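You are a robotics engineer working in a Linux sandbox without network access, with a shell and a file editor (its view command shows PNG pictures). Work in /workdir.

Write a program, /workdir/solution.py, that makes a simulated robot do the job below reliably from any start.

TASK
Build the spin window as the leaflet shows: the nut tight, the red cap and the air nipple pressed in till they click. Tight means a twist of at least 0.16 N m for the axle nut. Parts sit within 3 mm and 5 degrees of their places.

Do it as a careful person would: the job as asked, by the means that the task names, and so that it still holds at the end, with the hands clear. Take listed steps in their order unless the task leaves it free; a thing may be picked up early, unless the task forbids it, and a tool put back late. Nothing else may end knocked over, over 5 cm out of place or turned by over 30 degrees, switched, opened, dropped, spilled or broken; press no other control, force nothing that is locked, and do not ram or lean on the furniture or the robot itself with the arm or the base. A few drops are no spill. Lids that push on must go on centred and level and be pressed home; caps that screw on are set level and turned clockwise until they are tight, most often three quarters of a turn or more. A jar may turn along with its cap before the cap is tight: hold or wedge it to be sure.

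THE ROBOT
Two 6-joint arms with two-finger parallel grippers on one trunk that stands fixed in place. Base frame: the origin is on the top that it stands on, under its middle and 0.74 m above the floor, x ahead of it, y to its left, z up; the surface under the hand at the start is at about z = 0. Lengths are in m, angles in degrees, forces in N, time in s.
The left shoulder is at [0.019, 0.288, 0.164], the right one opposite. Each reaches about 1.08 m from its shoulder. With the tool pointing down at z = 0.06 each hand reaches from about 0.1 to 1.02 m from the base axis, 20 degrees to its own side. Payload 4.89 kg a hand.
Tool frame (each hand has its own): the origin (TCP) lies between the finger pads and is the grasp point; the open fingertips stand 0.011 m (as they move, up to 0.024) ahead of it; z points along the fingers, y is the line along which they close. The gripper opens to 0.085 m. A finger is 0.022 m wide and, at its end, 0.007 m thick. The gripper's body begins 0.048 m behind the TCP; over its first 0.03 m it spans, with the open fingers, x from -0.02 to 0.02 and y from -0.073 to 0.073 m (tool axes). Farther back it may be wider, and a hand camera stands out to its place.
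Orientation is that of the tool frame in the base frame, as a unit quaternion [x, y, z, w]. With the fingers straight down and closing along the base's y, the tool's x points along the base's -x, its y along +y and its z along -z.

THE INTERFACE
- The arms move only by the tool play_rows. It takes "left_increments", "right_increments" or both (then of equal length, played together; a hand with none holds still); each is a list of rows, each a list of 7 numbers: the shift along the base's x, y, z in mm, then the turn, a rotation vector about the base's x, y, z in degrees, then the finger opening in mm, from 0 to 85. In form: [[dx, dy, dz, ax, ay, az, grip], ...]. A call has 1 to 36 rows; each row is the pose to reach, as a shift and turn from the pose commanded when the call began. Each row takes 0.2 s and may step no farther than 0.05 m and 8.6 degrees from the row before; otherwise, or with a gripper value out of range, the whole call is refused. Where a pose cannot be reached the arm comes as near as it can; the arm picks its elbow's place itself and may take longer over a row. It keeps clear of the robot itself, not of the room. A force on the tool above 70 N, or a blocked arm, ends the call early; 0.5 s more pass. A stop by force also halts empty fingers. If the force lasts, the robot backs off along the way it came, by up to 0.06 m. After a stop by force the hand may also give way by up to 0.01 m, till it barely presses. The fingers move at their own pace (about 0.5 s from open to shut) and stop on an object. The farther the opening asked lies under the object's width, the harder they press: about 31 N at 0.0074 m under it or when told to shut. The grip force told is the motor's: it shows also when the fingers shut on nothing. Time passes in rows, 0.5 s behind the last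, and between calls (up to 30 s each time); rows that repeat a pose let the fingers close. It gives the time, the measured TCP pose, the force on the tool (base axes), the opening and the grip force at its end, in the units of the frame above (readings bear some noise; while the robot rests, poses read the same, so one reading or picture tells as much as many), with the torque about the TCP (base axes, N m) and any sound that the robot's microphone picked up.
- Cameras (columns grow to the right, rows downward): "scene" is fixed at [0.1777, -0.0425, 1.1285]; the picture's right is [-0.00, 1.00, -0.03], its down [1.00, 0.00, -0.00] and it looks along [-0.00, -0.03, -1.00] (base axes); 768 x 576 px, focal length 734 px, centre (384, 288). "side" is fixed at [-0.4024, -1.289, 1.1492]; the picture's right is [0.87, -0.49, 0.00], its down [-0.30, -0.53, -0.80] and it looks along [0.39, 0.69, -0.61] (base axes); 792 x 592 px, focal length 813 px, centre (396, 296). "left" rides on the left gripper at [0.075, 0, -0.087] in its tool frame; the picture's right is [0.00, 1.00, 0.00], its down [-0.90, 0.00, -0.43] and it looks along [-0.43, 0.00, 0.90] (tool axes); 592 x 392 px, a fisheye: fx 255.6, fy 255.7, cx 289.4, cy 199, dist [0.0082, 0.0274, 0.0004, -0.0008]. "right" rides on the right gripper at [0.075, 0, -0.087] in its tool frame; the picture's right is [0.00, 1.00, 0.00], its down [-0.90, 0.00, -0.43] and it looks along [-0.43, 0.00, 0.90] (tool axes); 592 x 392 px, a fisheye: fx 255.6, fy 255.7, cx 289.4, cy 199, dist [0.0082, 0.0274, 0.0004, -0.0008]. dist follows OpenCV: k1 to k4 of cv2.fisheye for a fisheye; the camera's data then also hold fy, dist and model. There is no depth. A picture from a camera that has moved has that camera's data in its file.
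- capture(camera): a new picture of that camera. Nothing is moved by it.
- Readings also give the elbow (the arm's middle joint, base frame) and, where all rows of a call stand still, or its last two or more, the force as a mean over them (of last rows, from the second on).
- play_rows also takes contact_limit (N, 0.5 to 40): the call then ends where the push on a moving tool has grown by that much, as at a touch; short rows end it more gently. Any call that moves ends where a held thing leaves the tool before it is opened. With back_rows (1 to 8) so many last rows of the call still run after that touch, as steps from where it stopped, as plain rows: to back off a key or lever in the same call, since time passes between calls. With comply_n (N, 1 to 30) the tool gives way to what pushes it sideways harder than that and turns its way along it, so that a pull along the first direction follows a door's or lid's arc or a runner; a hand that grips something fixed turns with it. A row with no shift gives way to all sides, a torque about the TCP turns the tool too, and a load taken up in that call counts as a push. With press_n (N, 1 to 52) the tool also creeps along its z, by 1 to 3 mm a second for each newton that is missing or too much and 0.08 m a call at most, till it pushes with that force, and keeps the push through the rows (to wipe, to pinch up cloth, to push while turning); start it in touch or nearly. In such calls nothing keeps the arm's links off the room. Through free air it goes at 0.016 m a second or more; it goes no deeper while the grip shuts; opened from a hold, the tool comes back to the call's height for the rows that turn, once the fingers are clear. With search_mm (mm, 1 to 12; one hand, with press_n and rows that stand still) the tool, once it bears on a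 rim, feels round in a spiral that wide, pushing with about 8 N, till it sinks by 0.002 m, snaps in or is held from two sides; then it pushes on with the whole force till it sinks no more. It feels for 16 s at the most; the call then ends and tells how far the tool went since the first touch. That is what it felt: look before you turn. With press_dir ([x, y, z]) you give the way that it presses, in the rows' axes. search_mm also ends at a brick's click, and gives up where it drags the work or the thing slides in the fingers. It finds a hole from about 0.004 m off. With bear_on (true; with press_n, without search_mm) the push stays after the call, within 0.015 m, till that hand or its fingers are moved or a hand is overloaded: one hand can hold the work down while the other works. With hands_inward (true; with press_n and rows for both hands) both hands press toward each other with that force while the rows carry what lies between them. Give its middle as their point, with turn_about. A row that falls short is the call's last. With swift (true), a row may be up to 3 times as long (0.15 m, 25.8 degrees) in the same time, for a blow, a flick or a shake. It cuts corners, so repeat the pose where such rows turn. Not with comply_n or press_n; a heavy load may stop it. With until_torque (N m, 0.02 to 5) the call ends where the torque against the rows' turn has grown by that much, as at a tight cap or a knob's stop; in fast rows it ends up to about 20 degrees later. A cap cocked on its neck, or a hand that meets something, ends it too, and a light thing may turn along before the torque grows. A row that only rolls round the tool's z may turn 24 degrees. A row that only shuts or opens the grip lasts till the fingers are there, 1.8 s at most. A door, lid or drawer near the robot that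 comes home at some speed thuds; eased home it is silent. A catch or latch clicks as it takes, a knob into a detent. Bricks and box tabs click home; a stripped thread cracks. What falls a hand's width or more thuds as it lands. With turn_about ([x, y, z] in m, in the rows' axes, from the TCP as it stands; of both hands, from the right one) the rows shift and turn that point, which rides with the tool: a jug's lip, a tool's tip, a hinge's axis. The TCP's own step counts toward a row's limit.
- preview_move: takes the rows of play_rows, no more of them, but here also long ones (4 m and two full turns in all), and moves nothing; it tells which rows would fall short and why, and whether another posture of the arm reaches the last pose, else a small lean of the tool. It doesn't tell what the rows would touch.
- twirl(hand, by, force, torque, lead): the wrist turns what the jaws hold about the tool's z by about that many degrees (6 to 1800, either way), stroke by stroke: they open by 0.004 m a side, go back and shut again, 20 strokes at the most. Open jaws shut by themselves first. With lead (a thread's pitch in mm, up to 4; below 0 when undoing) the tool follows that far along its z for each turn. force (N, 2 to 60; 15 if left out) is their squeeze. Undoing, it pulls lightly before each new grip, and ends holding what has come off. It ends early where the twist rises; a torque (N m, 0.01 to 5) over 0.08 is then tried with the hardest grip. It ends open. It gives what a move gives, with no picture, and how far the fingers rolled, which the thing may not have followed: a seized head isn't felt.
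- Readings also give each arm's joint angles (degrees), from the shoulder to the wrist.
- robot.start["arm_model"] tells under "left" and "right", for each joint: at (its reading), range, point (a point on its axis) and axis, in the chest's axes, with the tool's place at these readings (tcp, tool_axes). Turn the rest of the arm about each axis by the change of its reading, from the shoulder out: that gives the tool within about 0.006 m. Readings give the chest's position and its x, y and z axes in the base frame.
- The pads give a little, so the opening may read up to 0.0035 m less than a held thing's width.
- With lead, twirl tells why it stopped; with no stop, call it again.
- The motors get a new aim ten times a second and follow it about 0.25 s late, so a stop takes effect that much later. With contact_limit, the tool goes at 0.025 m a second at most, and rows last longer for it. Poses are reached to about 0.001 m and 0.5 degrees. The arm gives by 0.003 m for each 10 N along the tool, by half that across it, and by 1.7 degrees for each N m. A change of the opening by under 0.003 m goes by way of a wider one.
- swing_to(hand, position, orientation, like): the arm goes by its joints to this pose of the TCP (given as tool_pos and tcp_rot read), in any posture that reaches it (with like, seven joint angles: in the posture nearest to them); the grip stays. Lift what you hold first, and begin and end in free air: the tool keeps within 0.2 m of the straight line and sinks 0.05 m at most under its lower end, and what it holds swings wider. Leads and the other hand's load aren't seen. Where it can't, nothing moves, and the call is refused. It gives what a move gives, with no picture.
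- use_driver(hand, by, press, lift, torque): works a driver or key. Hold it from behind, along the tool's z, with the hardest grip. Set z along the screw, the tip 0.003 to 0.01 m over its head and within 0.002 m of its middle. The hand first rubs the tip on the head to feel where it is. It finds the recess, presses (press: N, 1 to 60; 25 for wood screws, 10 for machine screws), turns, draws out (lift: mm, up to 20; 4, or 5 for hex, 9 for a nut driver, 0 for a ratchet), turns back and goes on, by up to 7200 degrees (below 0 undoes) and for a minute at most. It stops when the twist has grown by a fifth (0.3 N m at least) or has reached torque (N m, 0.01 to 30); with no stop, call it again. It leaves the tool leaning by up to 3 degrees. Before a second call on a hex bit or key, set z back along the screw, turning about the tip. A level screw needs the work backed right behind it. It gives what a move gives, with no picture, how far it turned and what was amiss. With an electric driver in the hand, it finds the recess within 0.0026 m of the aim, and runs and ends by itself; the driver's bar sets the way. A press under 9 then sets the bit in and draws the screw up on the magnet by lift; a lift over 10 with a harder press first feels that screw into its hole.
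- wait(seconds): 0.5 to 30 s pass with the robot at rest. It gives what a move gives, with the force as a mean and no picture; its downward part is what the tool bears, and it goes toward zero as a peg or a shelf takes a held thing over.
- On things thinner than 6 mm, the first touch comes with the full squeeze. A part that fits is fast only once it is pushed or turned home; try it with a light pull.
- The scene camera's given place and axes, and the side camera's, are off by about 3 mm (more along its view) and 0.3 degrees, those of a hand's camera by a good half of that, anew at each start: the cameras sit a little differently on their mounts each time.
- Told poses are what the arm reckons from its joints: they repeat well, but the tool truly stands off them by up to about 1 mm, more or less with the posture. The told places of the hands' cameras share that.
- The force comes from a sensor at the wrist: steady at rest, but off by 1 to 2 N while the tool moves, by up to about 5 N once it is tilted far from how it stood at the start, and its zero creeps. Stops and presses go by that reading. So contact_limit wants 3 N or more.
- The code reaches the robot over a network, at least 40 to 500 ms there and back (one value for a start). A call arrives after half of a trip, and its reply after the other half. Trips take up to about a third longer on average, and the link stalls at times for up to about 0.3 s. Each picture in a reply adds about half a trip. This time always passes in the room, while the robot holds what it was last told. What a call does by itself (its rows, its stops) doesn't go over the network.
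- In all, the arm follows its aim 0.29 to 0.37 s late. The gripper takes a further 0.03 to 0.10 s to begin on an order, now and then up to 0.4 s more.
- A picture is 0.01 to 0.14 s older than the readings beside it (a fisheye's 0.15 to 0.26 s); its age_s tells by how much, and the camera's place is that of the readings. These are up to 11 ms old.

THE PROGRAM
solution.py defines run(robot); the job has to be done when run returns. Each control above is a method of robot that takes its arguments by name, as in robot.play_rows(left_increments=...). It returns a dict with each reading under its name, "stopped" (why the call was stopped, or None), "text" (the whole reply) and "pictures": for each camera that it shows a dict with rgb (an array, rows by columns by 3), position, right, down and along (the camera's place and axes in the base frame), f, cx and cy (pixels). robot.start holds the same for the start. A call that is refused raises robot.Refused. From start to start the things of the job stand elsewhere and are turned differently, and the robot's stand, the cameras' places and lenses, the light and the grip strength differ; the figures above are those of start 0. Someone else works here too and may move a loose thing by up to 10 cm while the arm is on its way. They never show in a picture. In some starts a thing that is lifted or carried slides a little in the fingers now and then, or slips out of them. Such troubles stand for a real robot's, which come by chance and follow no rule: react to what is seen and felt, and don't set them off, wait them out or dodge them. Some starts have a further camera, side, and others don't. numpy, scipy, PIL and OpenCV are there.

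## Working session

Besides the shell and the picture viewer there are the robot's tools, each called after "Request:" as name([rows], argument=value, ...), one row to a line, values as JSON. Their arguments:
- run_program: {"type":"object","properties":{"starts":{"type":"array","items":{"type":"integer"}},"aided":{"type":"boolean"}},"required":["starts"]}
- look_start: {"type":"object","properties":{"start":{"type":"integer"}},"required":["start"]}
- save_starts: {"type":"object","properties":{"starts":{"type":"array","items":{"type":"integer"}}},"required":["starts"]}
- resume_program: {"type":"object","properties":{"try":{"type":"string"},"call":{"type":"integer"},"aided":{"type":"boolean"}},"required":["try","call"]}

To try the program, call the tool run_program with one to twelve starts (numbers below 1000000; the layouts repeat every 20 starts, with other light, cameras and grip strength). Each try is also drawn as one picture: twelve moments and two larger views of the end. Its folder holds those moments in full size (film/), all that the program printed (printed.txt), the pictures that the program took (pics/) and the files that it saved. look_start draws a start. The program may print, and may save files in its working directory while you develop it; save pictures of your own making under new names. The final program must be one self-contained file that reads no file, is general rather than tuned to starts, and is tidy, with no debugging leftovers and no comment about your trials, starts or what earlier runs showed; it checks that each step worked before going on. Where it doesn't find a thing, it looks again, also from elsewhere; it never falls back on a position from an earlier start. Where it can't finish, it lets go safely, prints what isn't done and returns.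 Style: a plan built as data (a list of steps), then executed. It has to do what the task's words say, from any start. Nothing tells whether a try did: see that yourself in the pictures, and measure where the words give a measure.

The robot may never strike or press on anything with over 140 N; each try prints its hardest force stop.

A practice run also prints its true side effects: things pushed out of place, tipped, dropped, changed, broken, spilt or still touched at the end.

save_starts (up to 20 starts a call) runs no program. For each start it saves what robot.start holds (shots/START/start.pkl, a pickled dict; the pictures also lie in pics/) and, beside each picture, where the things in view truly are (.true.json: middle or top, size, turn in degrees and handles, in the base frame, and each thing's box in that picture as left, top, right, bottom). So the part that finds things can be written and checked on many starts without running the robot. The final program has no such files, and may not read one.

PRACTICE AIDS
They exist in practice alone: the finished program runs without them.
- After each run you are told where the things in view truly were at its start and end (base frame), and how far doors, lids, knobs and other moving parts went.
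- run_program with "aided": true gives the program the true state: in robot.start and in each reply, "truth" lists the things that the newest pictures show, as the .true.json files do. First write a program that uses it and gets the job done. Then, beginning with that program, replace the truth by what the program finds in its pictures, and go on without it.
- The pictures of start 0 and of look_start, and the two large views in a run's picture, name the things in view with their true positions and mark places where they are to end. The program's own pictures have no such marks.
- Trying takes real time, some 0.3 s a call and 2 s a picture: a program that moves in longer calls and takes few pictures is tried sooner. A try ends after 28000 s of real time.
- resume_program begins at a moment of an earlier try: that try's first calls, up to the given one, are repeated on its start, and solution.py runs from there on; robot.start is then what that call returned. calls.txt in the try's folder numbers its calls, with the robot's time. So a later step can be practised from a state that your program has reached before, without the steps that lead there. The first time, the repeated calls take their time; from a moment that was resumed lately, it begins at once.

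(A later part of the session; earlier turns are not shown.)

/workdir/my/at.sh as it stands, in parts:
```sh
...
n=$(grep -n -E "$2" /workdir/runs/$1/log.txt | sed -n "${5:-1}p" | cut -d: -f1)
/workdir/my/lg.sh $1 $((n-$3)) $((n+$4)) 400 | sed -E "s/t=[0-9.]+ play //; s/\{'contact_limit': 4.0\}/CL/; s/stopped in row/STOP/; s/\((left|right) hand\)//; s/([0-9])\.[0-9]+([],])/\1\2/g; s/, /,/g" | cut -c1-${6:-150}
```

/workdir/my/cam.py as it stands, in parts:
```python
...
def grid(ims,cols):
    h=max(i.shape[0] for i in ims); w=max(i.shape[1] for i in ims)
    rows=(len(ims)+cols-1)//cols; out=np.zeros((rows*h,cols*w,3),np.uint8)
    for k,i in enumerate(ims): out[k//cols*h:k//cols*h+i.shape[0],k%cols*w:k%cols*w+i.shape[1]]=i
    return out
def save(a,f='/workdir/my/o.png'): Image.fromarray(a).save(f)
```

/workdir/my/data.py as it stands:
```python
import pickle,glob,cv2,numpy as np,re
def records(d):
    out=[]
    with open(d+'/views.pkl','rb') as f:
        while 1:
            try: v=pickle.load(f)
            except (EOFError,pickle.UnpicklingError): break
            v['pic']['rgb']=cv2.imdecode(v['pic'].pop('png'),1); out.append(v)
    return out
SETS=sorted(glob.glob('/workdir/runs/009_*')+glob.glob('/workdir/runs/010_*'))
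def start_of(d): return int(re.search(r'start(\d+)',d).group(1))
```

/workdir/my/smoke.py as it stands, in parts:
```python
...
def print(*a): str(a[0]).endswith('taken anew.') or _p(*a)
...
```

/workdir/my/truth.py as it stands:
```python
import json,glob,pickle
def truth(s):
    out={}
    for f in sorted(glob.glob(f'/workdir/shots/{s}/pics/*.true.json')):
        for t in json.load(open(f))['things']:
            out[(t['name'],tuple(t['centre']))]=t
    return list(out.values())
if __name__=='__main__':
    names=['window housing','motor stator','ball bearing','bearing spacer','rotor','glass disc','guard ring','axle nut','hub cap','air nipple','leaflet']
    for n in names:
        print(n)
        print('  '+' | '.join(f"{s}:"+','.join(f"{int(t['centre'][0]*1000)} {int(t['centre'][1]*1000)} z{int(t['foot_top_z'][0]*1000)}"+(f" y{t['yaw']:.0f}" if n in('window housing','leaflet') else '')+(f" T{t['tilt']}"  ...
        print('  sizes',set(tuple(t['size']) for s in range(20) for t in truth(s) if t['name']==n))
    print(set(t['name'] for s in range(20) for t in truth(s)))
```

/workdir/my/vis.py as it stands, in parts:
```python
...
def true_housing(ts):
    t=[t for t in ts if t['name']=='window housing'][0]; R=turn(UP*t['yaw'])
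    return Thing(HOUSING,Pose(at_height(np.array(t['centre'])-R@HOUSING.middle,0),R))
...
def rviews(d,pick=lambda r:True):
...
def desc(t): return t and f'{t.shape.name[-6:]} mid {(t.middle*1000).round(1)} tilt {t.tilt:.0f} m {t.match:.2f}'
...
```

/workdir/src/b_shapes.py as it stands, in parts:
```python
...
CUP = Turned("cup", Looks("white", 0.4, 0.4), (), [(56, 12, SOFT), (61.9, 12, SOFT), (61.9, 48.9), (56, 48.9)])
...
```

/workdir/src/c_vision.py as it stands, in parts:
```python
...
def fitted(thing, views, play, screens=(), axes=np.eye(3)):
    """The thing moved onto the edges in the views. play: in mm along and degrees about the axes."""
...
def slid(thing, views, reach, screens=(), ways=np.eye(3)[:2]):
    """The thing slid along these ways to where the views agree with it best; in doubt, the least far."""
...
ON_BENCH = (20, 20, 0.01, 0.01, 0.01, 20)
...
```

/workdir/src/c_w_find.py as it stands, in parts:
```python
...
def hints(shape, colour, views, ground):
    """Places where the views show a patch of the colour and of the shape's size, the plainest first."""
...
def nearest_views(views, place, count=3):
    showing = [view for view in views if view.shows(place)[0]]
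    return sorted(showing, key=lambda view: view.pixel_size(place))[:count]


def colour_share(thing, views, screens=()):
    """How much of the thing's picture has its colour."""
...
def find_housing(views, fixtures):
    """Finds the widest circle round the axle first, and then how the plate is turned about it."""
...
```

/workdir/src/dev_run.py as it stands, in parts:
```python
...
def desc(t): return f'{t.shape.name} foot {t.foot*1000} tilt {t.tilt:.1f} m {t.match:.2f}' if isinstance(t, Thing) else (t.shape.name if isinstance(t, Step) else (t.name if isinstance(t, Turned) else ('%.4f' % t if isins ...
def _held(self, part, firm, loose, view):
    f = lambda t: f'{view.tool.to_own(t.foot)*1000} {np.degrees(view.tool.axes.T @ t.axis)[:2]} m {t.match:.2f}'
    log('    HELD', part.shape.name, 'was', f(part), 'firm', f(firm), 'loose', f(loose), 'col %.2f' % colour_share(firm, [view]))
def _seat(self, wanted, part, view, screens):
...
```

Request:
run_program(starts=[143,146,150,151,152,155,157,159,140,141,144,147], aided=true)

```text
start 143: the program ran to its end; ended at 161 s after 103 calls; force stops 0; side effects: sw stator is still touched; picture: runs/018_start143/film.png
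truly, at the start (base frame, m): window housing middle [0.334, -0.104, 0.036], turned -94.0 degrees; motor stator middle [0.393, 0.196, 0.015], turned -104.0 degrees; ball bearing middle [0.288, 0.078, 0.018], turned -93.0 degrees; bearing spacer middle [0.358, 0.074, 0.02], turned -93.0 degrees; ball bearing middle [0.291, 0.141, 0.018], turned -93.0 degrees; rotor middle [0.139, 0.14, 0.027], turned -59.0 degrees; glass disc middle [0.388, -0.293, 0.022], turned -89.0 degrees; guard ring middle [0.371, -0.496, 0.02], turned -96.0 degrees; axle nut middle [0.276, -0.249, 0.024], turned -108.0 degrees; hub cap middle [0.463, -0.108, 0.009], turned 135.0 degrees; air nipple middle [0.217, -0.102, 0.021], turned 23.0 degrees; leaflet middle [0.638, -0.068, 0.133], turned -94.0 degrees; blue t-shirt middle [0.619, -0.493, 0.044], its own corners (two of the hem, then the upper outer ends) [[0.618, -0.37, 0.002], [0.626, -0.512, 0.001], [0.523, -0.391, 0.001], [0.676, -0.421, 0.001]], the middle of its top edge [0.585, -0.629, 0.005], 13% lying open; grey t-shirt middle [0.614, 0.302, 0.054], its own corners (two of the hem, then the upper outer ends) [[0.585, 0.214, 0.002], [0.603, 0.262, 0.001], [0.675, 0.199, 0.017], [0.657, 0.23, 0.005]], the middle of its top edge [0.619, 0.332, 0.098], 10% lying open; motor board middle [0.361, 0.134, 0.011], turned -93.0 degrees; glass board middle [0.339, -0.371, 0.01], turned -89.0 degrees
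truly, at the end (base frame, m): window housing middle [0.334, -0.104, 0.036], turned -94.0 degrees; motor stator middle [0.336, -0.085, 0.093], turned -94.0 degrees; ball bearing middle [0.288, 0.078, 0.018], turned -93.0 degrees; bearing spacer middle [0.358, 0.074, 0.02], turned -93.0 degrees; ball bearing middle [0.291, 0.141, 0.018], turned -93.0 degrees; rotor middle [0.139, 0.14, 0.027], turned -59.0 degrees; glass disc middle [0.388, -0.293, 0.022], turned -89.0 degrees; guard ring middle [0.371, -0.496, 0.02], turned -96.0 degrees; axle nut middle [0.276, -0.249, 0.024], turned -108.0 degrees; hub cap middle [0.463, -0.108, 0.009], turned 135.0 degrees; air nipple middle [0.217, -0.102, 0.021], turned 23.0 degrees; motor board middle [0.361, 0.134, 0.011], turned -93.0 degrees; leaflet middle [0.638, -0.068, 0.133], turned -94.0 degrees; glass board middle [0.339, -0.371, 0.01], turned -89.0 degrees
745, in g
    try: r = f(self, *a, **k)
             ~^^^^^^^^^^^^^^^
  File "solution.py", line 1454, in correction
    self.measure_held(view)
    ~~~~~~~~~~~~~~~~~^^^^^^
  File "solution.py", line 1353, in measure_held
    self.dev_held(part, firm, sunk, swivelled, view)  # dev
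    ~~~~~~~~~~~~~^^^^^^^^^^^^^^^^^^^^^^^^^^^^^^^^^^^
TypeError: _held() takes 5 positional arguments but 6 were given

start 146: the program ran to its end; ended at 126 s after 116 calls; force stops 0; side effects: none; picture: runs/018_start146/film.png
truly, at the start (base frame, m): window housing middle [0.34, 0.061, 0.036], turned -87.0 degrees; motor stator middle [0.367, 0.423, 0.007], turned 66.0 degrees; ball bearing middle [0.285, 0.225, 0.018], turned -90.0 degrees; bearing spacer middle [0.355, 0.225, 0.02], turned -90.0 degrees; ball bearing middle [0.285, 0.288, 0.018], turned -90.0 degrees; rotor middle [0.208, 0.086, 0.027], turned 24.0 degrees; glass disc middle [0.167, -0.25, 0.012], turned 63.0 degrees; guard ring middle [0.351, -0.349, 0.02], turned -115.0 degrees; axle nut middle [0.493, 0.045, 0.016], turned 99.0 degrees; hub cap middle [0.23, -0.071, 0.014], turned -89.0 degrees; air nipple middle [0.169, 0.213, 0.021], turned 43.0 degrees; grey t-shirt middle [0.614, 0.452, 0.054], its own corners (two of the hem, then the upper outer ends) [[0.585, 0.364, 0.002], [0.603, 0.412, 0.001], [0.676, 0.349, 0.017], [0.657, 0.379, 0.005]], the middle of its top edge [0.619, 0.481, 0.098], 10% lying open; leaflet middle [0.648, 0.062, 0.133], turned -96.0 degrees; motor board middle [0.355, 0.285, 0.011], turned -90.0 degrees; blue t-shirt middle [0.619, -0.343, 0.044], its own corners (two of the hem, then the upper outer ends) [[0.618, -0.22, 0.002], [0.626, -0.362, 0.001], [0.523, -0.242, 0.001], [0.676, -0.272, 0.001]], the middle of its top edge [0.585, -0.48, 0.005], 13% lying open; glass board middle [0.328, -0.229, 0.01], turned -94.0 degrees
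truly, at the end (base frame, m): window housing middle [0.376, 0.029, 0.036], turned -87.0 degrees; motor stator middle [0.367, 0.423, 0.007], turned 66.0 degrees; ball bearing middle [0.285, 0.225, 0.018], turned -90.0 degrees; bearing spacer middle [0.355, 0.225, 0.02], turned -90.0 degrees; ball bearing middle [0.285, 0.288, 0.018], turned -90.0 degrees; rotor middle [0.208, 0.086, 0.027], turned 24.0 degrees; glass disc middle [0.167, -0.25, 0.012], turned 63.0 degrees; guard ring middle [0.351, -0.349, 0.02], turned -115.0 degrees; axle nut middle [0.493, 0.045, 0.016], turned 99.0 degrees; hub cap middle [0.23, -0.071, 0.014], turned -89.0 degrees; air nipple middle [0.169, 0.213, 0.021], turned 43.0 degrees; blue t-shirt middle [0.619, -0.343, 0.044], its own corners (two of the hem, then the upper outer ends) [[0.618, -0.22, 0.002], [0.626, -0.362, 0.001], [0.523, -0.242, 0.001], [0.676, -0.272, 0.001]], the middle of its top edge [0.585, -0.48, 0.005], 13% lying open; glass board middle [0.328, -0.229, 0.01], turned -94.0 degrees
Stopping, as the left arm did not arrive (it fell short).
Not fitted: motor stator, ball bearing, bearing spacer, ball bearing, rotor, glass disc, axle nut, hub cap, guard ring, air nipple.

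start 150: the program ran to its end; ended at 216 s after 154 calls; force stops 0; side effects: sw stator is still touched; picture: runs/018_start150/film.png
truly, at the start (base frame, m): window housing middle [0.321, -0.101, 0.036], turned 88.0 degrees; motor stator middle [0.347, 0.221, 0.015], turned 26.0 degrees; ball bearing middle [0.299, 0.064, 0.018], turned -87.0 degrees; bearing spacer middle [0.369, 0.068, 0.02], turned -87.0 degrees; ball bearing middle [0.296, 0.127, 0.018], turned -87.0 degrees; rotor middle [0.214, 0.198, 0.027], turned -171.0 degrees; glass disc middle [0.246, -0.446, 0.016], turned 96.0 degrees; guard ring middle [0.395, -0.437, 0.02], turned -90.0 degrees; axle nut middle [0.438, -0.312, 0.024], turned 171.0 degrees; hub cap middle [0.148, -0.247, 0.009], turned -18.0 degrees; air nipple middle [0.445, -0.019, 0.021], turned -154.0 degrees; leaflet middle [0.653, -0.126, 0.133], turned -87.0 degrees; blue t-shirt middle [0.619, -0.493, 0.044], its own corners (two of the hem, then the upper outer ends) [[0.618, -0.37, 0.002], [0.626, -0.512, 0.001], [0.523, -0.391, 0.001], [0.676, -0.421, 0.001]], the middle of its top edge [0.585, -0.629, 0.005], 13% lying open; motor board middle [0.366, 0.128, 0.011], turned -87.0 degrees; grey t-shirt middle [0.614, 0.302, 0.054], its own corners (two of the hem, then the upper outer ends) [[0.585, 0.214, 0.002], [0.603, 0.262, 0.001], [0.675, 0.199, 0.017], [0.657, 0.23, 0.005]], the middle of its top edge [0.619, 0.332, 0.098], 10% lying open; glass board middle [0.355, -0.373, 0.01], turned -90.0 degrees
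truly, at the end (base frame, m): window housing middle [0.321, -0.101, 0.036], turned 88.0 degrees; motor stator middle [0.32, -0.121, 0.094], turned -8.0 degrees; ball bearing middle [0.299, 0.064, 0.018], turned -87.0 degrees; bearing spacer middle [0.369, 0.068, 0.02], turned -87.0 degrees; ball bearing middle [0.296, 0.127, 0.018], turned -87.0 degrees; rotor middle [0.214, 0.198, 0.027], turned -171.0 degrees; glass disc middle [0.246, -0.446, 0.016], turned 96.0 degrees; guard ring middle [0.395, -0.437, 0.02], turned -90.0 degrees; axle nut middle [0.438, -0.312, 0.024], turned 171.0 degrees; hub cap middle [0.148, -0.247, 0.009], turned -18.0 degrees; air nipple middle [0.445, -0.019, 0.021], turned -154.0 degrees; glass board middle [0.355, -0.373, 0.01], turned -90.0 degrees; motor board middle [0.366, 0.128, 0.011], turned -87.0 degrees; leaflet middle [0.653, -0.126, 0.133], turned -87.0 degrees
745, in g
    try: r = f(self, *a, **k)
             ~^^^^^^^^^^^^^^^
  File "solution.py", line 1454, in correction
    self.measure_held(view)
    ~~~~~~~~~~~~~~~~~^^^^^^
  File "solution.py", line 1353, in measure_held
    self.dev_held(part, firm, sunk, swivelled, view)  # dev
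    ~~~~~~~~~~~~~^^^^^^^^^^^^^^^^^^^^^^^^^^^^^^^^^^^
TypeError: _held() takes 5 positional arguments but 6 were given

start 151: the program ran to its end; ended at 212 s after 132 calls; force stops 0; side effects: sw stator is still touched; picture: runs/018_start151/film.png
truly, at the start (base frame, m): window housing middle [0.292, -0.004, 0.036], turned -161.0 degrees; motor stator middle [0.228, 0.389, 0.007], turned 113.0 degrees; ball bearing middle [0.243, 0.199, 0.018], turned -95.0 degrees; bearing spacer middle [0.313, 0.193, 0.02], turned -95.0 degrees; ball bearing middle [0.248, 0.262, 0.018], turned -95.0 degrees; rotor middle [0.126, 0.185, 0.027], turned 169.0 degrees; glass disc middle [0.366, -0.186, 0.022], turned -90.0 degrees; guard ring middle [0.346, -0.37, 0.02], turned -23.0 degrees; axle nut middle [0.2, -0.317, 0.024], turned 0.0 degrees; hub cap middle [0.15, -0.149, 0.009], turned -44.0 degrees; air nipple middle [0.341, 0.344, 0.029], turned -69.0 degrees; grey t-shirt middle [0.564, 0.402, 0.054], its own corners (two of the hem, then the upper outer ends) [[0.535, 0.314, 0.002], [0.553, 0.362, 0.001], [0.626, 0.299, 0.017], [0.607, 0.329, 0.005]], the middle of its top edge [0.569, 0.431, 0.098], 10% lying open; leaflet middle [0.592, 0.008, 0.133], turned -93.0 degrees; blue t-shirt middle [0.569, -0.393, 0.044], its own corners (two of the hem, then the upper outer ends) [[0.568, -0.27, 0.002], [0.576, -0.412, 0.001], [0.473, -0.292, 0.001], [0.626, -0.322, 0.001]], the middle of its top edge [0.535, -0.53, 0.005], 13% lying open; motor board middle [0.318, 0.253, 0.011], turned -95.0 degrees; glass board middle [0.316, -0.264, 0.01], turned -90.0 degrees
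truly, at the end (base frame, m): window housing middle [0.292, -0.004, 0.036], turned -161.0 degrees; motor stator middle [0.312, 0.002, 0.093], turned -173.0 degrees; ball bearing middle [0.243, 0.199, 0.018], turned -95.0 degrees; bearing spacer middle [0.313, 0.193, 0.02], turned -95.0 degrees; ball bearing middle [0.248, 0.262, 0.018], turned -95.0 degrees; rotor middle [0.126, 0.185, 0.027], turned 169.0 degrees; glass disc middle [0.366, -0.186, 0.022], turned -90.0 degrees; guard ring middle [0.346, -0.37, 0.02], turned -23.0 degrees; axle nut middle [0.2, -0.317, 0.024], turned 0.0 degrees; hub cap middle [0.15, -0.149, 0.009], turned -44.0 degrees; air nipple middle [0.341, 0.344, 0.029], turned -69.0 degrees; leaflet middle [0.592, 0.008, 0.133], turned -93.0 degrees; motor board middle [0.318, 0.253, 0.011], turned -95.0 degrees; glass board middle [0.316, -0.264, 0.01], turned -90.0 degrees
745, in g
    try: r = f(self, *a, **k)
             ~^^^^^^^^^^^^^^^
  File "solution.py", line 1454, in correction
    self.measure_held(view)
    ~~~~~~~~~~~~~~~~~^^^^^^
  File "solution.py", line 1353, in measure_held
    self.dev_held(part, firm, sunk, swivelled, view)  # dev
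    ~~~~~~~~~~~~~^^^^^^^^^^^^^^^^^^^^^^^^^^^^^^^^^^^
TypeError: _held() takes 5 positional arguments but 6 were given

start 152: the program ran to its end; ended at 160 s after 105 calls; force stops 0; side effects: sw stator is still touched; picture: runs/018_start152/film.png
truly, at the start (base frame, m): window housing middle [0.312, 0.058, 0.036], turned 154.0 degrees; motor stator middle [0.296, 0.432, 0.007], turned 23.0 degrees; ball bearing middle [0.235, 0.225, 0.018], turned -90.0 degrees; bearing spacer middle [0.305, 0.225, 0.02], turned -90.0 degrees; ball bearing middle [0.235, 0.288, 0.018], turned -90.0 degrees; rotor middle [0.415, 0.379, 0.033], turned -139.0 degrees; glass disc middle [0.179, -0.284, 0.016], turned -13.0 degrees; guard ring middle [0.345, -0.253, 0.02], turned -94.0 degrees; axle nut middle [0.116, 0.131, 0.016], turned -124.0 degrees; hub cap middle [0.172, -0.111, 0.014], turned 56.0 degrees; air nipple middle [0.151, 0.226, 0.021], turned 137.0 degrees; leaflet middle [0.589, 0.031, 0.133], turned -90.0 degrees; grey t-shirt middle [0.564, 0.452, 0.054], its own corners (two of the hem, then the upper outer ends) [[0.535, 0.364, 0.002], [0.553, 0.412, 0.001], [0.626, 0.349, 0.017], [0.607, 0.379, 0.005]], the middle of its top edge [0.569, 0.481, 0.098], 10% lying open; collet board middle [0.495, 0.425, 0.709], turned -90.0 degrees; motor board middle [0.305, 0.285, 0.011], turned -90.0 degrees; glass board middle [0.3, -0.227, 0.01], turned -92.0 degrees
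truly, at the end (base frame, m): window housing middle [0.312, 0.058, 0.036], turned 154.0 degrees; motor stator middle [0.33, 0.05, 0.093], turned 29.0 degrees; ball bearing middle [0.235, 0.225, 0.018], turned -90.0 degrees; bearing spacer middle [0.305, 0.225, 0.02], turned -90.0 degrees; ball bearing middle [0.235, 0.288, 0.018], turned -90.0 degrees; rotor middle [0.415, 0.379, 0.033], turned -139.0 degrees; glass disc middle [0.179, -0.284, 0.016], turned -13.0 degrees; guard ring middle [0.345, -0.253, 0.02], turned -94.0 degrees; axle nut middle [0.116, 0.131, 0.016], turned -124.0 degrees; hub cap middle [0.172, -0.111, 0.014], turned 56.0 degrees; air nipple middle [0.151, 0.226, 0.021], turned 137.0 degrees; leaflet middle [0.589, 0.031, 0.133], turned -90.0 degrees; motor board middle [0.305, 0.285, 0.011], turned -90.0 degrees; glass board middle [0.3, -0.227, 0.01], turned -92.0 degrees
745, in g
    try: r = f(self, *a, **k)
             ~^^^^^^^^^^^^^^^
  File "solution.py", line 1454, in correction
    self.measure_held(view)
    ~~~~~~~~~~~~~~~~~^^^^^^
  File "solution.py", line 1353, in measure_held
    self.dev_held(part, firm, sunk, swivelled, view)  # dev
    ~~~~~~~~~~~~~^^^^^^^^^^^^^^^^^^^^^^^^^^^^^^^^^^^
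TypeError: _held() takes 5 positional arguments but 6 were given

start 155: the program ran to its end; ended at 245 s after 165 calls; force stops 0; side effects: sw stator is still touched; picture: runs/018_start155/film.png
truly, at the start (base frame, m): window housing middle [0.276, -0.006, 0.036], turned -81.0 degrees; motor stator middle [0.365, 0.334, 0.015], turned -54.0 degrees; ball bearing middle [0.235, 0.175, 0.018], turned -90.0 degrees; bearing spacer middle [0.305, 0.175, 0.02], turned -90.0 degrees; ball bearing middle [0.235, 0.238, 0.018], turned -90.0 degrees; rotor middle [0.242, 0.329, 0.035], turned -177.0 degrees; glass disc middle [0.349, -0.201, 0.022], turned -90.0 degrees; guard ring middle [0.321, -0.421, 0.02], turned 25.0 degrees; axle nut middle [0.433, 0.029, 0.016], turned -36.0 degrees; hub cap middle [0.1, -0.054, 0.009], turned 49.0 degrees; air nipple middle [0.379, 0.131, 0.021], turned -13.0 degrees; leaflet middle [0.599, 0.041, 0.133], turned -90.0 degrees; grey t-shirt middle [0.564, 0.402, 0.054], its own corners (two of the hem, then the upper outer ends) [[0.535, 0.314, 0.002], [0.553, 0.362, 0.001], [0.626, 0.299, 0.017], [0.607, 0.329, 0.005]], the middle of its top edge [0.569, 0.431, 0.098], 10% lying open; motor board middle [0.305, 0.235, 0.011], turned -90.0 degrees; blue t-shirt middle [0.569, -0.393, 0.044], its own corners (two of the hem, then the upper outer ends) [[0.568, -0.27, 0.002], [0.576, -0.412, 0.001], [0.473, -0.292, 0.001], [0.626, -0.322, 0.001]], the middle of its top edge [0.535, -0.53, 0.005], 13% lying open; glass board middle [0.299, -0.279, 0.01], turned -90.0 degrees
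truly, at the end (base frame, m): window housing middle [0.276, -0.006, 0.036], turned -81.0 degrees; motor stator middle [0.274, 0.013, 0.094], turned -9.0 degrees; ball bearing middle [0.235, 0.175, 0.018], turned -90.0 degrees; bearing spacer middle [0.305, 0.175, 0.02], turned -90.0 degrees; ball bearing middle [0.235, 0.238, 0.018], turned -90.0 degrees; rotor middle [0.242, 0.329, 0.035], turned -177.0 degrees; glass disc middle [0.349, -0.201, 0.022], turned -90.0 degrees; guard ring middle [0.321, -0.421, 0.02], turned 25.0 degrees; axle nut middle [0.433, 0.029, 0.016], turned -36.0 degrees; hub cap middle [0.1, -0.054, 0.009], turned 49.0 degrees; air nipple middle [0.379, 0.131, 0.021], turned -13.0 degrees; motor board middle [0.305, 0.235, 0.011], turned -90.0 degrees; glass board middle [0.299, -0.279, 0.01], turned -90.0 degrees; leaflet middle [0.599, 0.041, 0.133], turned -90.0 degrees
745, in g
    try: r = f(self, *a, **k)
             ~^^^^^^^^^^^^^^^
  File "solution.py", line 1454, in correction
    self.measure_held(view)
    ~~~~~~~~~~~~~~~~~^^^^^^
  File "solution.py", line 1353, in measure_held
    self.dev_held(part, firm, sunk, swivelled, view)  # dev
    ~~~~~~~~~~~~~^^^^^^^^^^^^^^^^^^^^^^^^^^^^^^^^^^^
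TypeError: _held() takes 5 positional arguments but 6 were given

start 157: the program ran to its end; ended at 183 s after 105 calls; force stops 0; side effects: sw stator is still touched; picture: runs/018_start157/film.png
truly, at the start (base frame, m): window housing middle [0.3, -0.001, 0.036], turned 10.0 degrees; motor stator middle [0.167, 0.269, 0.011], turned -137.0 degrees; ball bearing middle [0.237, 0.196, 0.018], turned -91.0 degrees; bearing spacer middle [0.307, 0.195, 0.02], turned -91.0 degrees; ball bearing middle [0.238, 0.259, 0.018], turned -91.0 degrees; rotor middle [0.383, 0.308, 0.035], turned 125.0 degrees; glass disc middle [0.354, -0.206, 0.022], turned -90.0 degrees; guard ring middle [0.275, -0.385, 0.02], turned 77.0 degrees; axle nut middle [0.194, -0.182, 0.024], turned -7.0 degrees; hub cap middle [0.109, -0.135, 0.009], turned 143.0 degrees; air nipple middle [0.303, 0.273, 0.029], turned 93.0 degrees; leaflet middle [0.593, 0.033, 0.133], turned -89.0 degrees; grey t-shirt middle [0.564, 0.402, 0.054], its own corners (two of the hem, then the upper outer ends) [[0.535, 0.314, 0.002], [0.553, 0.362, 0.001], [0.626, 0.299, 0.017], [0.607, 0.329, 0.005]], the middle of its top edge [0.569, 0.431, 0.098], 10% lying open; blue t-shirt middle [0.569, -0.393, 0.044], its own corners (two of the hem, then the upper outer ends) [[0.568, -0.27, 0.002], [0.576, -0.412, 0.001], [0.473, -0.292, 0.001], [0.626, -0.322, 0.001]], the middle of its top edge [0.535, -0.53, 0.005], 13% lying open; glass board middle [0.305, -0.284, 0.01], turned -90.0 degrees
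truly, at the end (base frame, m): window housing middle [0.3, -0.001, 0.036], turned 10.0 degrees; motor stator middle [0.281, -0.005, 0.094], turned -96.0 degrees; ball bearing middle [0.237, 0.196, 0.018], turned -91.0 degrees; bearing spacer middle [0.307, 0.195, 0.02], turned -91.0 degrees; ball bearing middle [0.238, 0.259, 0.018], turned -91.0 degrees; rotor middle [0.383, 0.308, 0.035], turned 125.0 degrees; glass disc middle [0.354, -0.206, 0.022], turned -90.0 degrees; guard ring middle [0.275, -0.385, 0.02], turned 77.0 degrees; axle nut middle [0.194, -0.182, 0.024], turned -7.0 degrees; hub cap middle [0.109, -0.135, 0.009], turned 143.0 degrees; air nipple middle [0.303, 0.273, 0.029], turned 93.0 degrees; motor board middle [0.308, 0.255, 0.011], turned -91.0 degrees; glass board middle [0.305, -0.284, 0.01], turned -90.0 degrees; leaflet middle [0.593, 0.033, 0.133], turned -89.0 degrees
745, in g
    try: r = f(self, *a, **k)
             ~^^^^^^^^^^^^^^^
  File "solution.py", line 1454, in correction
    self.measure_held(view)
    ~~~~~~~~~~~~~~~~~^^^^^^
  File "solution.py", line 1353, in measure_held
    self.dev_held(part, firm, sunk, swivelled, view)  # dev
    ~~~~~~~~~~~~~^^^^^^^^^^^^^^^^^^^^^^^^^^^^^^^^^^^
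TypeError: _held() takes 5 positional arguments but 6 were given

start 159: the program ran to its end; ended at 270 s after 192 calls; force stops 0; side effects: sw stator is still touched; picture: runs/018_start159/film.png
truly, at the start (base frame, m): window housing middle [0.235, -0.02, 0.036], turned -13.0 degrees; motor stator middle [0.16, 0.291, 0.007], turned 117.0 degrees; ball bearing middle [0.245, 0.184, 0.018], turned -89.0 degrees; bearing spacer middle [0.315, 0.186, 0.02], turned -89.0 degrees; ball bearing middle [0.244, 0.247, 0.018], turned -89.0 degrees; rotor middle [0.095, 0.161, 0.027], turned -32.0 degrees; glass disc middle [0.355, -0.192, 0.022], turned -90.0 degrees; guard ring middle [0.311, -0.395, 0.02], turned -83.0 degrees; axle nut middle [0.06, -0.234, 0.016], turned 97.0 degrees; hub cap middle [0.458, 0.048, 0.009], turned -74.0 degrees; air nipple middle [0.401, 0.114, 0.021], turned -4.0 degrees; blue t-shirt middle [0.569, -0.393, 0.044], its own corners (two of the hem, then the upper outer ends) [[0.568, -0.27, 0.002], [0.576, -0.412, 0.001], [0.473, -0.292, 0.001], [0.626, -0.322, 0.001]], the middle of its top edge [0.535, -0.53, 0.005], 13% lying open; grey t-shirt middle [0.564, 0.402, 0.054], its own corners (two of the hem, then the upper outer ends) [[0.535, 0.314, 0.002], [0.553, 0.362, 0.001], [0.626, 0.299, 0.017], [0.607, 0.329, 0.005]], the middle of its top edge [0.569, 0.431, 0.098], 10% lying open; leaflet middle [0.611, -0.04, 0.133], turned -91.0 degrees; glass board middle [0.305, -0.27, 0.01], turned -90.0 degrees; motor board middle [0.314, 0.246, 0.011], turned -89.0 degrees
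truly, at the end (base frame, m): window housing middle [0.15, 0.015, 0.036], turned -15.0 degrees; motor stator middle [0.131, 0.021, 0.093], turned -107.0 degrees; ball bearing middle [0.246, 0.184, 0.018], turned -89.0 degrees; bearing spacer middle [0.316, 0.186, 0.02], turned -89.0 degrees; ball bearing middle [0.244, 0.247, 0.018], turned -89.0 degrees; rotor middle [0.095, 0.161, 0.027], turned -32.0 degrees; glass disc middle [0.355, -0.192, 0.022], turned -90.0 degrees; guard ring middle [0.311, -0.395, 0.02], turned -83.0 degrees; axle nut middle [0.06, -0.234, 0.016], turned 97.0 degrees; hub cap middle [0.458, 0.048, 0.009], turned -74.0 degrees; air nipple middle [0.401, 0.114, 0.021], turned -4.0 degrees; motor board middle [0.314, 0.246, 0.011], turned -89.0 degrees; glass board middle [0.305, -0.27, 0.01], turned -90.0 degrees
745, in g
    try: r = f(self, *a, **k)
             ~^^^^^^^^^^^^^^^
  File "solution.py", line 1454, in correction
    self.measure_held(view)
    ~~~~~~~~~~~~~~~~~^^^^^^
  File "solution.py", line 1353, in measure_held
    self.dev_held(part, firm, sunk, swivelled, view)  # dev
    ~~~~~~~~~~~~~^^^^^^^^^^^^^^^^^^^^^^^^^^^^^^^^^^^
TypeError: _held() takes 5 positional arguments but 6 were given

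start 140: the program ran to its end; ended at 287 s after 165 calls; force stops 0; side effects: sw stator is still touched; picture: runs/018_start140/film.png
truly, at the start (base frame, m): window housing middle [0.272, -0.034, 0.036], turned -167.0 degrees; motor stator middle [0.089, 0.082, 0.007], turned -155.0 degrees; ball bearing middle [0.185, 0.125, 0.018], turned -90.0 degrees; bearing spacer middle [0.255, 0.125, 0.02], turned -90.0 degrees; ball bearing middle [0.185, 0.188, 0.018], turned -90.0 degrees; rotor middle [0.295, 0.363, 0.027], turned 38.0 degrees; glass disc middle [0.319, -0.247, 0.022], turned -93.0 degrees; guard ring middle [0.242, -0.45, 0.02], turned -124.0 degrees; axle nut middle [0.183, -0.2, 0.024], turned 44.0 degrees; hub cap middle [0.056, -0.16, 0.009], turned -66.0 degrees; air nipple middle [0.062, -0.061, 0.021], turned -80.0 degrees; leaflet middle [0.557, -0.079, 0.133], turned -86.0 degrees; grey t-shirt middle [0.514, 0.352, 0.054], its own corners (two of the hem, then the upper outer ends) [[0.485, 0.264, 0.002], [0.503, 0.312, 0.001], [0.576, 0.249, 0.017], [0.557, 0.279, 0.005]], the middle of its top edge [0.519, 0.381, 0.098], 10% lying open; blue t-shirt middle [0.519, -0.443, 0.044], its own corners (two of the hem, then the upper outer ends) [[0.518, -0.32, 0.002], [0.526, -0.462, 0.001], [0.423, -0.342, 0.001], [0.576, -0.372, 0.001]], the middle of its top edge [0.485, -0.58, 0.005], 13% lying open; end mill board middle [0.445, -0.395, 0.717], turned -90.0 degrees; glass board middle [0.265, -0.322, 0.01], turned -93.0 degrees
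truly, at the end (base frame, m): window housing middle [0.272, -0.034, 0.036], turned -167.0 degrees; motor stator middle [0.292, -0.03, 0.092], turned -79.0 degrees; ball bearing middle [0.185, 0.125, 0.018], turned -90.0 degrees; bearing spacer middle [0.255, 0.125, 0.02], turned -90.0 degrees; ball bearing middle [0.185, 0.188, 0.018], turned -90.0 degrees; rotor middle [0.295, 0.363, 0.027], turned 38.0 degrees; glass disc middle [0.319, -0.247, 0.022], turned -93.0 degrees; guard ring middle [0.242, -0.45, 0.02], turned -124.0 degrees; axle nut middle [0.183, -0.2, 0.024], turned 44.0 degrees; hub cap middle [0.056, -0.16, 0.009], turned -66.0 degrees; air nipple middle [0.062, -0.061, 0.021], turned -80.0 degrees; motor board middle [0.255, 0.185, 0.011], turned -90.0 degrees; leaflet middle [0.557, -0.079, 0.133], turned -86.0 degrees; glass board middle [0.265, -0.322, 0.01], turned -93.0 degrees; grey t-shirt middle [0.514, 0.352, 0.054], its own corners (two of the hem, then the upper outer ends) [[0.485, 0.264, 0.002], [0.503, 0.312, 0.001], [0.576, 0.249, 0.017], [0.557, 0.279, 0.005]], the middle of its top edge [0.519, 0.381, 0.098], 10% lying open
745, in g
    try: r = f(self, *a, **k)
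             ~^^^^^^^^^^^^^^^
  File "solution.py", line 1454, in correction
    self.measure_held(view)
    ~~~~~~~~~~~~~~~~~^^^^^^
  File "solution.py", line 1353, in measure_held
    self.dev_held(part, firm, sunk, swivelled, view)  # dev
    ~~~~~~~~~~~~~^^^^^^^^^^^^^^^^^^^^^^^^^^^^^^^^^^^
TypeError: _held() takes 5 positional arguments but 6 were given

start 141: the program ran to its end; ended at 196 s after 139 calls; force stops 0; side effects: sw stator is still touched; picture: runs/018_start141/film.png
truly, at the start (base frame, m): window housing middle [0.168, -0.132, 0.036], turned -174.0 degrees; motor stator middle [0.407, 0.099, 0.015], turned 178.0 degrees; ball bearing middle [0.235, 0.025, 0.018], turned -90.0 degrees; bearing spacer middle [0.305, 0.025, 0.02], turned -90.0 degrees; ball bearing middle [0.235, 0.088, 0.018], turned -90.0 degrees; rotor middle [0.281, 0.203, 0.032], turned 30.0 degrees; glass disc middle [0.371, -0.236, 0.011], turned -149.0 degrees; guard ring middle [0.363, -0.563, 0.019], turned -9.0 degrees; axle nut middle [0.404, -0.438, 0.024], turned 124.0 degrees; hub cap middle [0.151, -0.269, 0.009], turned 16.0 degrees; air nipple middle [0.178, 0.128, 0.021], turned 95.0 degrees; leaflet middle [0.574, -0.109, 0.133], turned -93.0 degrees; blue t-shirt middle [0.569, -0.543, 0.044], its own corners (two of the hem, then the upper outer ends) [[0.568, -0.42, 0.002], [0.576, -0.562, 0.001], [0.473, -0.441, 0.001], [0.626, -0.471, 0.001]], the middle of its top edge [0.535, -0.679, 0.005], 13% lying open; motor board middle [0.305, 0.085, 0.011], turned -90.0 degrees; grey t-shirt middle [0.564, 0.252, 0.054], its own corners (two of the hem, then the upper outer ends) [[0.535, 0.164, 0.002], [0.553, 0.212, 0.001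], [0.625, 0.149, 0.017], [0.607, 0.18, 0.005]], the middle of its top edge [0.569, 0.282, 0.098], 10% lying open; glass board middle [0.305, -0.42, 0.01], turned -90.0 degrees
truly, at the end (base frame, m): window housing middle [0.104, -0.11, 0.036], turned -174.0 degrees; motor stator middle [0.125, -0.108, 0.093], turned -155.0 degrees; ball bearing middle [0.235, 0.025, 0.018], turned -90.0 degrees; bearing spacer middle [0.305, 0.025, 0.02], turned -90.0 degrees; ball bearing middle [0.235, 0.088, 0.018], turned -90.0 degrees; rotor middle [0.281, 0.203, 0.032], turned 30.0 degrees; glass disc middle [0.371, -0.236, 0.011], turned -149.0 degrees; guard ring middle [0.363, -0.563, 0.019], turned -9.0 degrees; axle nut middle [0.404, -0.438, 0.024], turned 124.0 degrees; hub cap middle [0.151, -0.269, 0.009], turned 16.0 degrees; air nipple middle [0.178, 0.128, 0.021], turned 95.0 degrees; motor board middle [0.305, 0.085, 0.011], turned -90.0 degrees; glass board middle [0.305, -0.42, 0.01], turned -90.0 degrees; leaflet middle [0.574, -0.109, 0.133], turned -93.0 degrees
745, in g
    try: r = f(self, *a, **k)
             ~^^^^^^^^^^^^^^^
  File "solution.py", line 1454, in correction
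    self.measure_held(view)
    ~~~~~~~~~~~~~~~~~^^^^^^
  File "solution.py", line 1353, in measure_held
    self.dev_held(part, firm, sunk, swivelled, view)  # dev
    ~~~~~~~~~~~~~^^^^^^^^^^^^^^^^^^^^^^^^^^^^^^^^^^^
TypeError: _held() takes 5 positional arguments but 6 were given

start 144: the program ran to its end; ended at 210 s after 130 calls; force stops 0; side effects: sw stator is still touched; picture: runs/018_start144/film.png
truly, at the start (base frame, m): window housing middle [0.332, -0.049, 0.036], turned 96.0 degrees; motor stator middle [0.192, 0.172, 0.007], turned -5.0 degrees; ball bearing middle [0.285, 0.125, 0.018], turned -90.0 degrees; bearing spacer middle [0.355, 0.125, 0.02], turned -90.0 degrees; ball bearing middle [0.285, 0.188, 0.018], turned -90.0 degrees; rotor middle [0.484, 0.095, 0.032], turned 173.0 degrees; glass disc middle [0.339, -0.269, 0.018], turned 109.0 degrees; guard ring middle [0.402, -0.427, 0.02], turned -80.0 degrees; axle nut middle [0.181, -0.257, 0.016], turned 22.0 degrees; hub cap middle [0.46, -0.054, 0.009], turned -108.0 degrees; air nipple middle [0.226, 0.116, 0.021], turned -41.0 degrees; blue t-shirt middle [0.619, -0.443, 0.044], its own corners (two of the hem, then the upper outer ends) [[0.618, -0.32, 0.002], [0.626, -0.462, 0.001], [0.523, -0.341, 0.001], [0.676, -0.371, 0.001]], the middle of its top edge [0.585, -0.579, 0.005], 13% lying open; grey t-shirt middle [0.614, 0.352, 0.054], its own corners (two of the hem, then the upper outer ends) [[0.585, 0.264, 0.002], [0.603, 0.312, 0.001], [0.675, 0.249, 0.017], [0.657, 0.28, 0.005]], the middle of its top edge [0.619, 0.382, 0.098], 10% lying open; leaflet middle [0.634, -0.029, 0.133], turned -89.0 degrees; glass board middle [0.355, -0.32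, 0.01], turned -90.0 degrees; motor board middle [0.355, 0.185, 0.011], turned -90.0 degrees
truly, at the end (base frame, m): window housing middle [0.332, -0.049, 0.036], turned 96.0 degrees; motor stator middle [0.334, -0.069, 0.094], turned 35.0 degrees; ball bearing middle [0.285, 0.125, 0.018], turned -90.0 degrees; bearing spacer middle [0.355, 0.125, 0.02], turned -90.0 degrees; ball bearing middle [0.285, 0.188, 0.018], turned -90.0 degrees; rotor middle [0.484, 0.095, 0.032], turned 173.0 degrees; glass disc middle [0.339, -0.269, 0.018], turned 109.0 degrees; guard ring middle [0.402, -0.427, 0.02], turned -80.0 degrees; axle nut middle [0.181, -0.257, 0.016], turned 22.0 degrees; hub cap middle [0.46, -0.054, 0.009], turned -108.0 degrees; air nipple middle [0.226, 0.116, 0.021], turned -41.0 degrees; glass board middle [0.355, -0.32, 0.01], turned -90.0 degrees; motor board middle [0.355, 0.185, 0.011], turned -90.0 degrees; leaflet middle [0.634, -0.029, 0.133], turned -89.0 degrees
745, in g
    try: r = f(self, *a, **k)
             ~^^^^^^^^^^^^^^^
  File "solution.py", line 1454, in correction
    self.measure_held(view)
    ~~~~~~~~~~~~~~~~~^^^^^^
  File "solution.py", line 1353, in measure_held
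    self.dev_held(part, firm, sunk, swivelled, view)  # dev
    ~~~~~~~~~~~~~^^^^^^^^^^^^^^^^^^^^^^^^^^^^^^^^^^^
TypeError: _held() takes 5 positional arguments but 6 were given

start 147: the program ran to its end; ended at 300 s after 168 calls; force stops 0; side effects: sw stator is still touched; picture: runs/018_start147/film.png
truly, at the start (base frame, m): window housing middle [0.327, 0.014, 0.036], turned -26.0 degrees; motor stator middle [0.174, 0.316, 0.012], turned 50.0 degrees; ball bearing middle [0.235, 0.175, 0.018], turned -90.0 degrees; bearing spacer middle [0.305, 0.175, 0.02], turned -90.0 degrees; ball bearing middle [0.235, 0.238, 0.018], turned -90.0 degrees; rotor middle [0.299, 0.403, 0.027], turned 58.0 degrees; glass disc middle [0.36, -0.186, 0.022], turned -96.0 degrees; guard ring middle [0.256, -0.35, 0.02], turned 119.0 degrees; axle nut middle [0.175, -0.18, 0.016], turned -123.0 degrees; hub cap middle [0.173, -0.116, 0.009], turned -154.0 degrees; air nipple middle [0.424, 0.166, 0.029], turned 120.0 degrees; leaflet middle [0.582, -0.001, 0.133], turned -89.0 degrees; grey t-shirt middle [0.564, 0.402, 0.054], its own corners (two of the hem, then the upper outer ends) [[0.535, 0.314, 0.002], [0.553, 0.362, 0.001], [0.626, 0.299, 0.017], [0.607, 0.329, 0.005]], the middle of its top edge [0.569, 0.431, 0.098], 10% lying open; blue t-shirt middle [0.569, -0.393, 0.044], its own corners (two of the hem, then the upper outer ends) [[0.568, -0.27, 0.002], [0.576, -0.412, 0.001], [0.473, -0.292, 0.001], [0.626, -0.322, 0.001]], the middle of its top edge [0.535, -0.53, 0.005], 13% lying open; glass board middle [0.302, -0.258, 0.01], turned -96.0 degrees; motor board middle [0.305, 0.235, 0.011], turned -90.0 degrees
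truly, at the end (base frame, m): window housing middle [0.327, 0.014, 0.036], turned -26.0 degrees; motor stator middle [0.309, 0.024, 0.092], turned 75.0 degrees; ball bearing middle [0.235, 0.175, 0.018], turned -90.0 degrees; bearing spacer middle [0.305, 0.175, 0.02], turned -90.0 degrees; ball bearing middle [0.235, 0.238, 0.018], turned -90.0 degrees; rotor middle [0.299, 0.403, 0.027], turned 58.0 degrees; glass disc middle [0.36, -0.186, 0.022], turned -96.0 degrees; guard ring middle [0.256, -0.35, 0.02], turned 119.0 degrees; axle nut middle [0.175, -0.18, 0.016], turned -123.0 degrees; hub cap middle [0.173, -0.116, 0.009], turned -154.0 degrees; air nipple middle [0.424, 0.166, 0.029], turned 120.0 degrees; motor board middle [0.305, 0.235, 0.011], turned -90.0 degrees; leaflet middle [0.582, -0.001, 0.133], turned -89.0 degrees; glass board middle [0.302, -0.258, 0.01], turned -96.0 degrees
745, in g
    try: r = f(self, *a, **k)
             ~^^^^^^^^^^^^^^^
  File "solution.py", line 1454, in correction
    self.measure_held(view)
    ~~~~~~~~~~~~~~~~~^^^^^^
  File "solution.py", line 1353, in measure_held
    self.dev_held(part, firm, sunk, swivelled, view)  # dev
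    ~~~~~~~~~~~~~^^^^^^^^^^^^^^^^^^^^^^^^^^^^^^^^^^^
TypeError: _held() takes 5 positional arguments but 6 were given
```

```bash
cd /workdir; sed -i "s/def _held(self, part, firm, loose, view):/def _held(self, part, firm, sunk, loose, view):/; s/'firm', f(firm), 'loose'/'firm', f(firm), 'sunk', f(sunk), 'loose'/" src/dev_run.py; grep -v "capture\|wait \|preview every" runs/018_start146/log.txt | sed -E "s/t=[0-9.]+ play //; s/ F \[.*Tz [-0-9.]+ g [0-9. ]+//" | cut -c1-220 | tail -45
```

```text
      TRUE air nipple [169.0, 213.0, 21.0] [0.0, 0.042] tilt 0 yaw 43.0
      TRUE glass board [328.0, -229.0, 10.0] [0.0, 0.019] tilt 0 yaw -94.0
  #10 r 5x[0.0, 140.0, -0.2, -0.2, 0.1, 0.2, 85.0]  -> [350.0, -459.8, 209.4]
  #14 r 5x[-50.1, 140.0, 0.5, -0.2, 0.1, 0.2, 85.0]  -> [300.4, -320.5, 210.6]
  #18 r 6x[79.5, 200.5, -0.6, 0.2, -0.2, -0.3, 85.0]  -> [379.6, -119.5, 209.3]
      TRUE leaflet [648.0, 62.0, 133.0] [0.0, 0.265] tilt 0 yaw -96.0
  #22 r 6x[-99.8, 169.5, 0.6, 0.2, -0.0, 0.2, 85.0]  -> [279.8, 49.9, 210.5]
      TRUE motor board [355.0, 285.0, 11.0] [0.0, 0.022] tilt 0 yaw -90.0
  #26 r 7x[-99.8, -209.8, -0.5, 0.2, -0.0, 0.2, 85.0]  -> [180.1, -160.2, 209.4]
  >calibrate 
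  #30 r 12x[169.9, -439.7, 0.6, -0.2, 0.3, -60.3, 85.0]  -> [349.5, -600.2, 210.5]
  #34 r 5x[0.4, 140.1, -0.5, -0.3, -0.1, 0.1, 85.0]  -> [350.0, -459.5, 209.6]
  #38 r 5x[-50.2, 139.8, 0.3, 0.1, 0.1, 0.1, 85.0]  -> [299.8, -319.8, 210.7]
  #42 r 6x[80.1, 199.7, -0.7, 0.1, -0.1, 0.2, 85.0]  -> [380.2, -119.6, 209.8]
  #46 r 6x[-100.4, 169.9, 0.1, -0.1, -0.1, -0.3, 85.0]  -> [279.5, 49.8, 209.8]
  #50 r 7x[-99.6, -209.8, 0.2, 0.4, -0.0, 0.2, 85.0]  -> [180.1, -160.3, 209.7]
   >look_round 
  #54 r 10x[153.7, 261.6, -69.7, -0.4, -0.3, 70.1, 85.0]  -> [334.0, 101.9, 140.1]
      TRUE window housing [376.0, 29.0, 36.0] [0.0, 0.072] tilt 0 yaw -87.0
  #58 r 13x[23.1, -16.8, -0.4, 0.4, 0.3, -90.1, 85.0]  -> [356.9, 84.3, 140.2]
  #62 r 12x[-12.5, -21.6, -0.1, 0.1, 0.4, -80.3, 85.0]  -> [345.0, 63.2, 139.5]
  #66 r 23x[5.0, -663.3, 70.6, -0.1, -0.3, 160.3, 85.0]  -> [349.2, -600.8, 210.4]
  #70 r 5x[0.9, 140.6, -0.2, -0.2, 0.0, -0.1, 85.0]  -> [350.4, -459.4, 209.9]
  #74 r 5x[-50.6, 139.6, 0.0, 0.0, 0.0, -0.0, 85.0]  -> [299.8, -320.0, 210.4]
  #78 r 6x[80.1, 200.0, -0.4, 0.2, -0.0, -0.0, 85.0]  -> [379.8, -119.6, 209.3]
  #82 r 6x[-99.9, 169.8, 0.6, 0.2, -0.0, -0.0, 85.0]  -> [279.8, 49.9, 210.5]
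  #86 r 7x[-99.8, -209.8, -0.5, 0.2, -0.0, -0.0, 85.0]  -> [180.4, -159.6, 209.5]
  #90 r 12x[169.5, -440.5, 0.5, -0.2, 0.0, -30.0, 85.0]  -> [349.7, -600.6, 210.4]
  #94 r 5x[0.1, 140.5, -0.2, -0.3, 0.1, -0.0, 85.0]  -> [349.5, -460.2, 209.8]
  #98 r 5x[-49.7, 140.1, 0.2, 0.1, -0.1, 0.1, 85.0]  -> [300.2, -320.1, 210.9]
  #102 r 6x[79.7, 200.1, -0.8, 0.1, -0.1, 0.1, 85.0]  -> [379.5, -119.6, 209.5]
  #106 r 6x[-99.4, 169.7, 0.5, 0.1, -0.1, 0.1, 85.0]  -> [279.6, 50.1, 210.1]
  #110 r 7x[-99.8, -209.9, -0.2, -0.2, 0.3, -0.4, 85.0]  -> [180.4, -159.5, 209.1]
  !calibrate Setback('the housing was not found')
 !survey Setback('the housing was not found')
PRINT Trying again, as the housing was not found.
 >survey 
  #113 l 21x[801.7, -275.0, -0.4, -0.3, 0.1, -147.8, 85.0]  -> [6.2, 564.5, 285.2]left hand out of reach, approached as far as the arm can: row 11 (row 11: joint 1 at its end (1 is at the shoulder); short by 0.022 m and 
 !survey Setback('the left arm did not arrive (it fell short)')
PRINT Stopping, as the left arm did not arrive (it fell short).
 >withdraw
  #114 r 1x[-0.0, -0.0, 0.0, 0.0, -0.0, 0.0, 85.0]  -> [180.5, -159.6, 209.1]
  #116 r 9x[239.6, -260.5, 60.9, 0.2, -0.2, -39.9, 85.0]  -> [419.9, -421.1, 270.3]
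PRINT Not fitted: motor stator, ball bearing, bearing spacer, ball bearing, rotor, glass disc, axle nut, hub cap, guard ring, air nipple.
real 180.02510833740234 cpu 6.946200536
```

```bash
cd /workdir/my; cat > t36.py <<'E'
from vis import *
V=rviews('018_start146')
print([v.n for v in V])
for v in V: v.mount=V[0].mount
for name,vs in (('s1',V[:6]),('s2',V[6:12]),('lr',V[12:15]),('s3',V[15:21]),('s4',V[21:27])):
    T=true_housing(vs[-2].truth)
    hs=hints(CUP,'white',vs,0)
    near=nearest_views(vs,T.foot); F=fitted(slid(T,near,0.008),near,ON_BENCH)
    print(name,'true',T.foot,'hints',hs[:4,:2].tolist(),'fit m %.2f c %.2f'%(F.match,colour_share(F,near)),desc(find_housing(vs,[])),[round(fitted(slid(T,[v],0.008),[v],ON_BENCH).match,2) for v in near])
save(grid([v.picture['rgb'] for v in (V[3],V[4],V[12],V[13])],2))
E
python t36.py
```

```text
[8, 12, 16, 20, 24, 28, 32, 36, 40, 44, 48, 52, 56, 60, 64, 68, 72, 76, 80, 84, 88, 92, 96, 100, 104, 108, 112]
s1 true [0.34 0.08 0.  ] hints [[0.17600000000000027, -0.24399999999999955], [0.3440000000000004, 0.020000000000000684], [0.5440000000000006, -0.76], [0.24400000000000033, -0.76]] fit m 0.83 c 0.93 None [np.float64(0.85), np.float64(0.86)]
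s2 true [0.34 0.08 0.  ] hints [[0.3320000000000004, 0.020000000000000684], [0.17200000000000026, -0.24799999999999955], [0.3280000000000004, 0.10000000000000075], [0.49200000000000055, -0.76]] fit m 0.70 c 0.97 ousing mid [338.6  61.6  10.5] tilt 0 m 0.67 [np.float64(0.77), np.float64(0.74), np.float64(0.74)]
lr true [0.37 0.05 0.  ] hints [[0.36800000000000044, 0.06400000000000072], [0.36800000000000044, -0.007999999999999341], [0.5720000000000006, 0.04800000000000071], [0.6000000000000006, 0.20800000000000085]] fit m 0.62 c 0.90 ousing mid [375.2  28.8  10.5] tilt 0 m 0.62 [np.float64(0.58), np.float64(0.56), np.float64(0.68)]
s3 true [0.37 0.05 0.  ] hints [[0.37200000000000044, -0.011999999999999345], [0.5400000000000006, -0.76], [0.17600000000000027, -0.24399999999999955], [0.26000000000000034, -0.76]] fit m 0.82 c 0.90 None [np.float64(0.85), np.float64(0.84)]
s4 true [0.37 0.05 0.  ] hints [[0.36800000000000044, -0.011999999999999345], [0.5160000000000006, -0.76], [0.17600000000000027, -0.24399999999999955], [0.36000000000000043, 0.06000000000000072]] fit m 0.76 c 0.95 ousing mid [376.7  28.7  10.5] tilt 0 m 0.77 [np.float64(0.86), np.float64(0.78), np.float64(0.68)]
```

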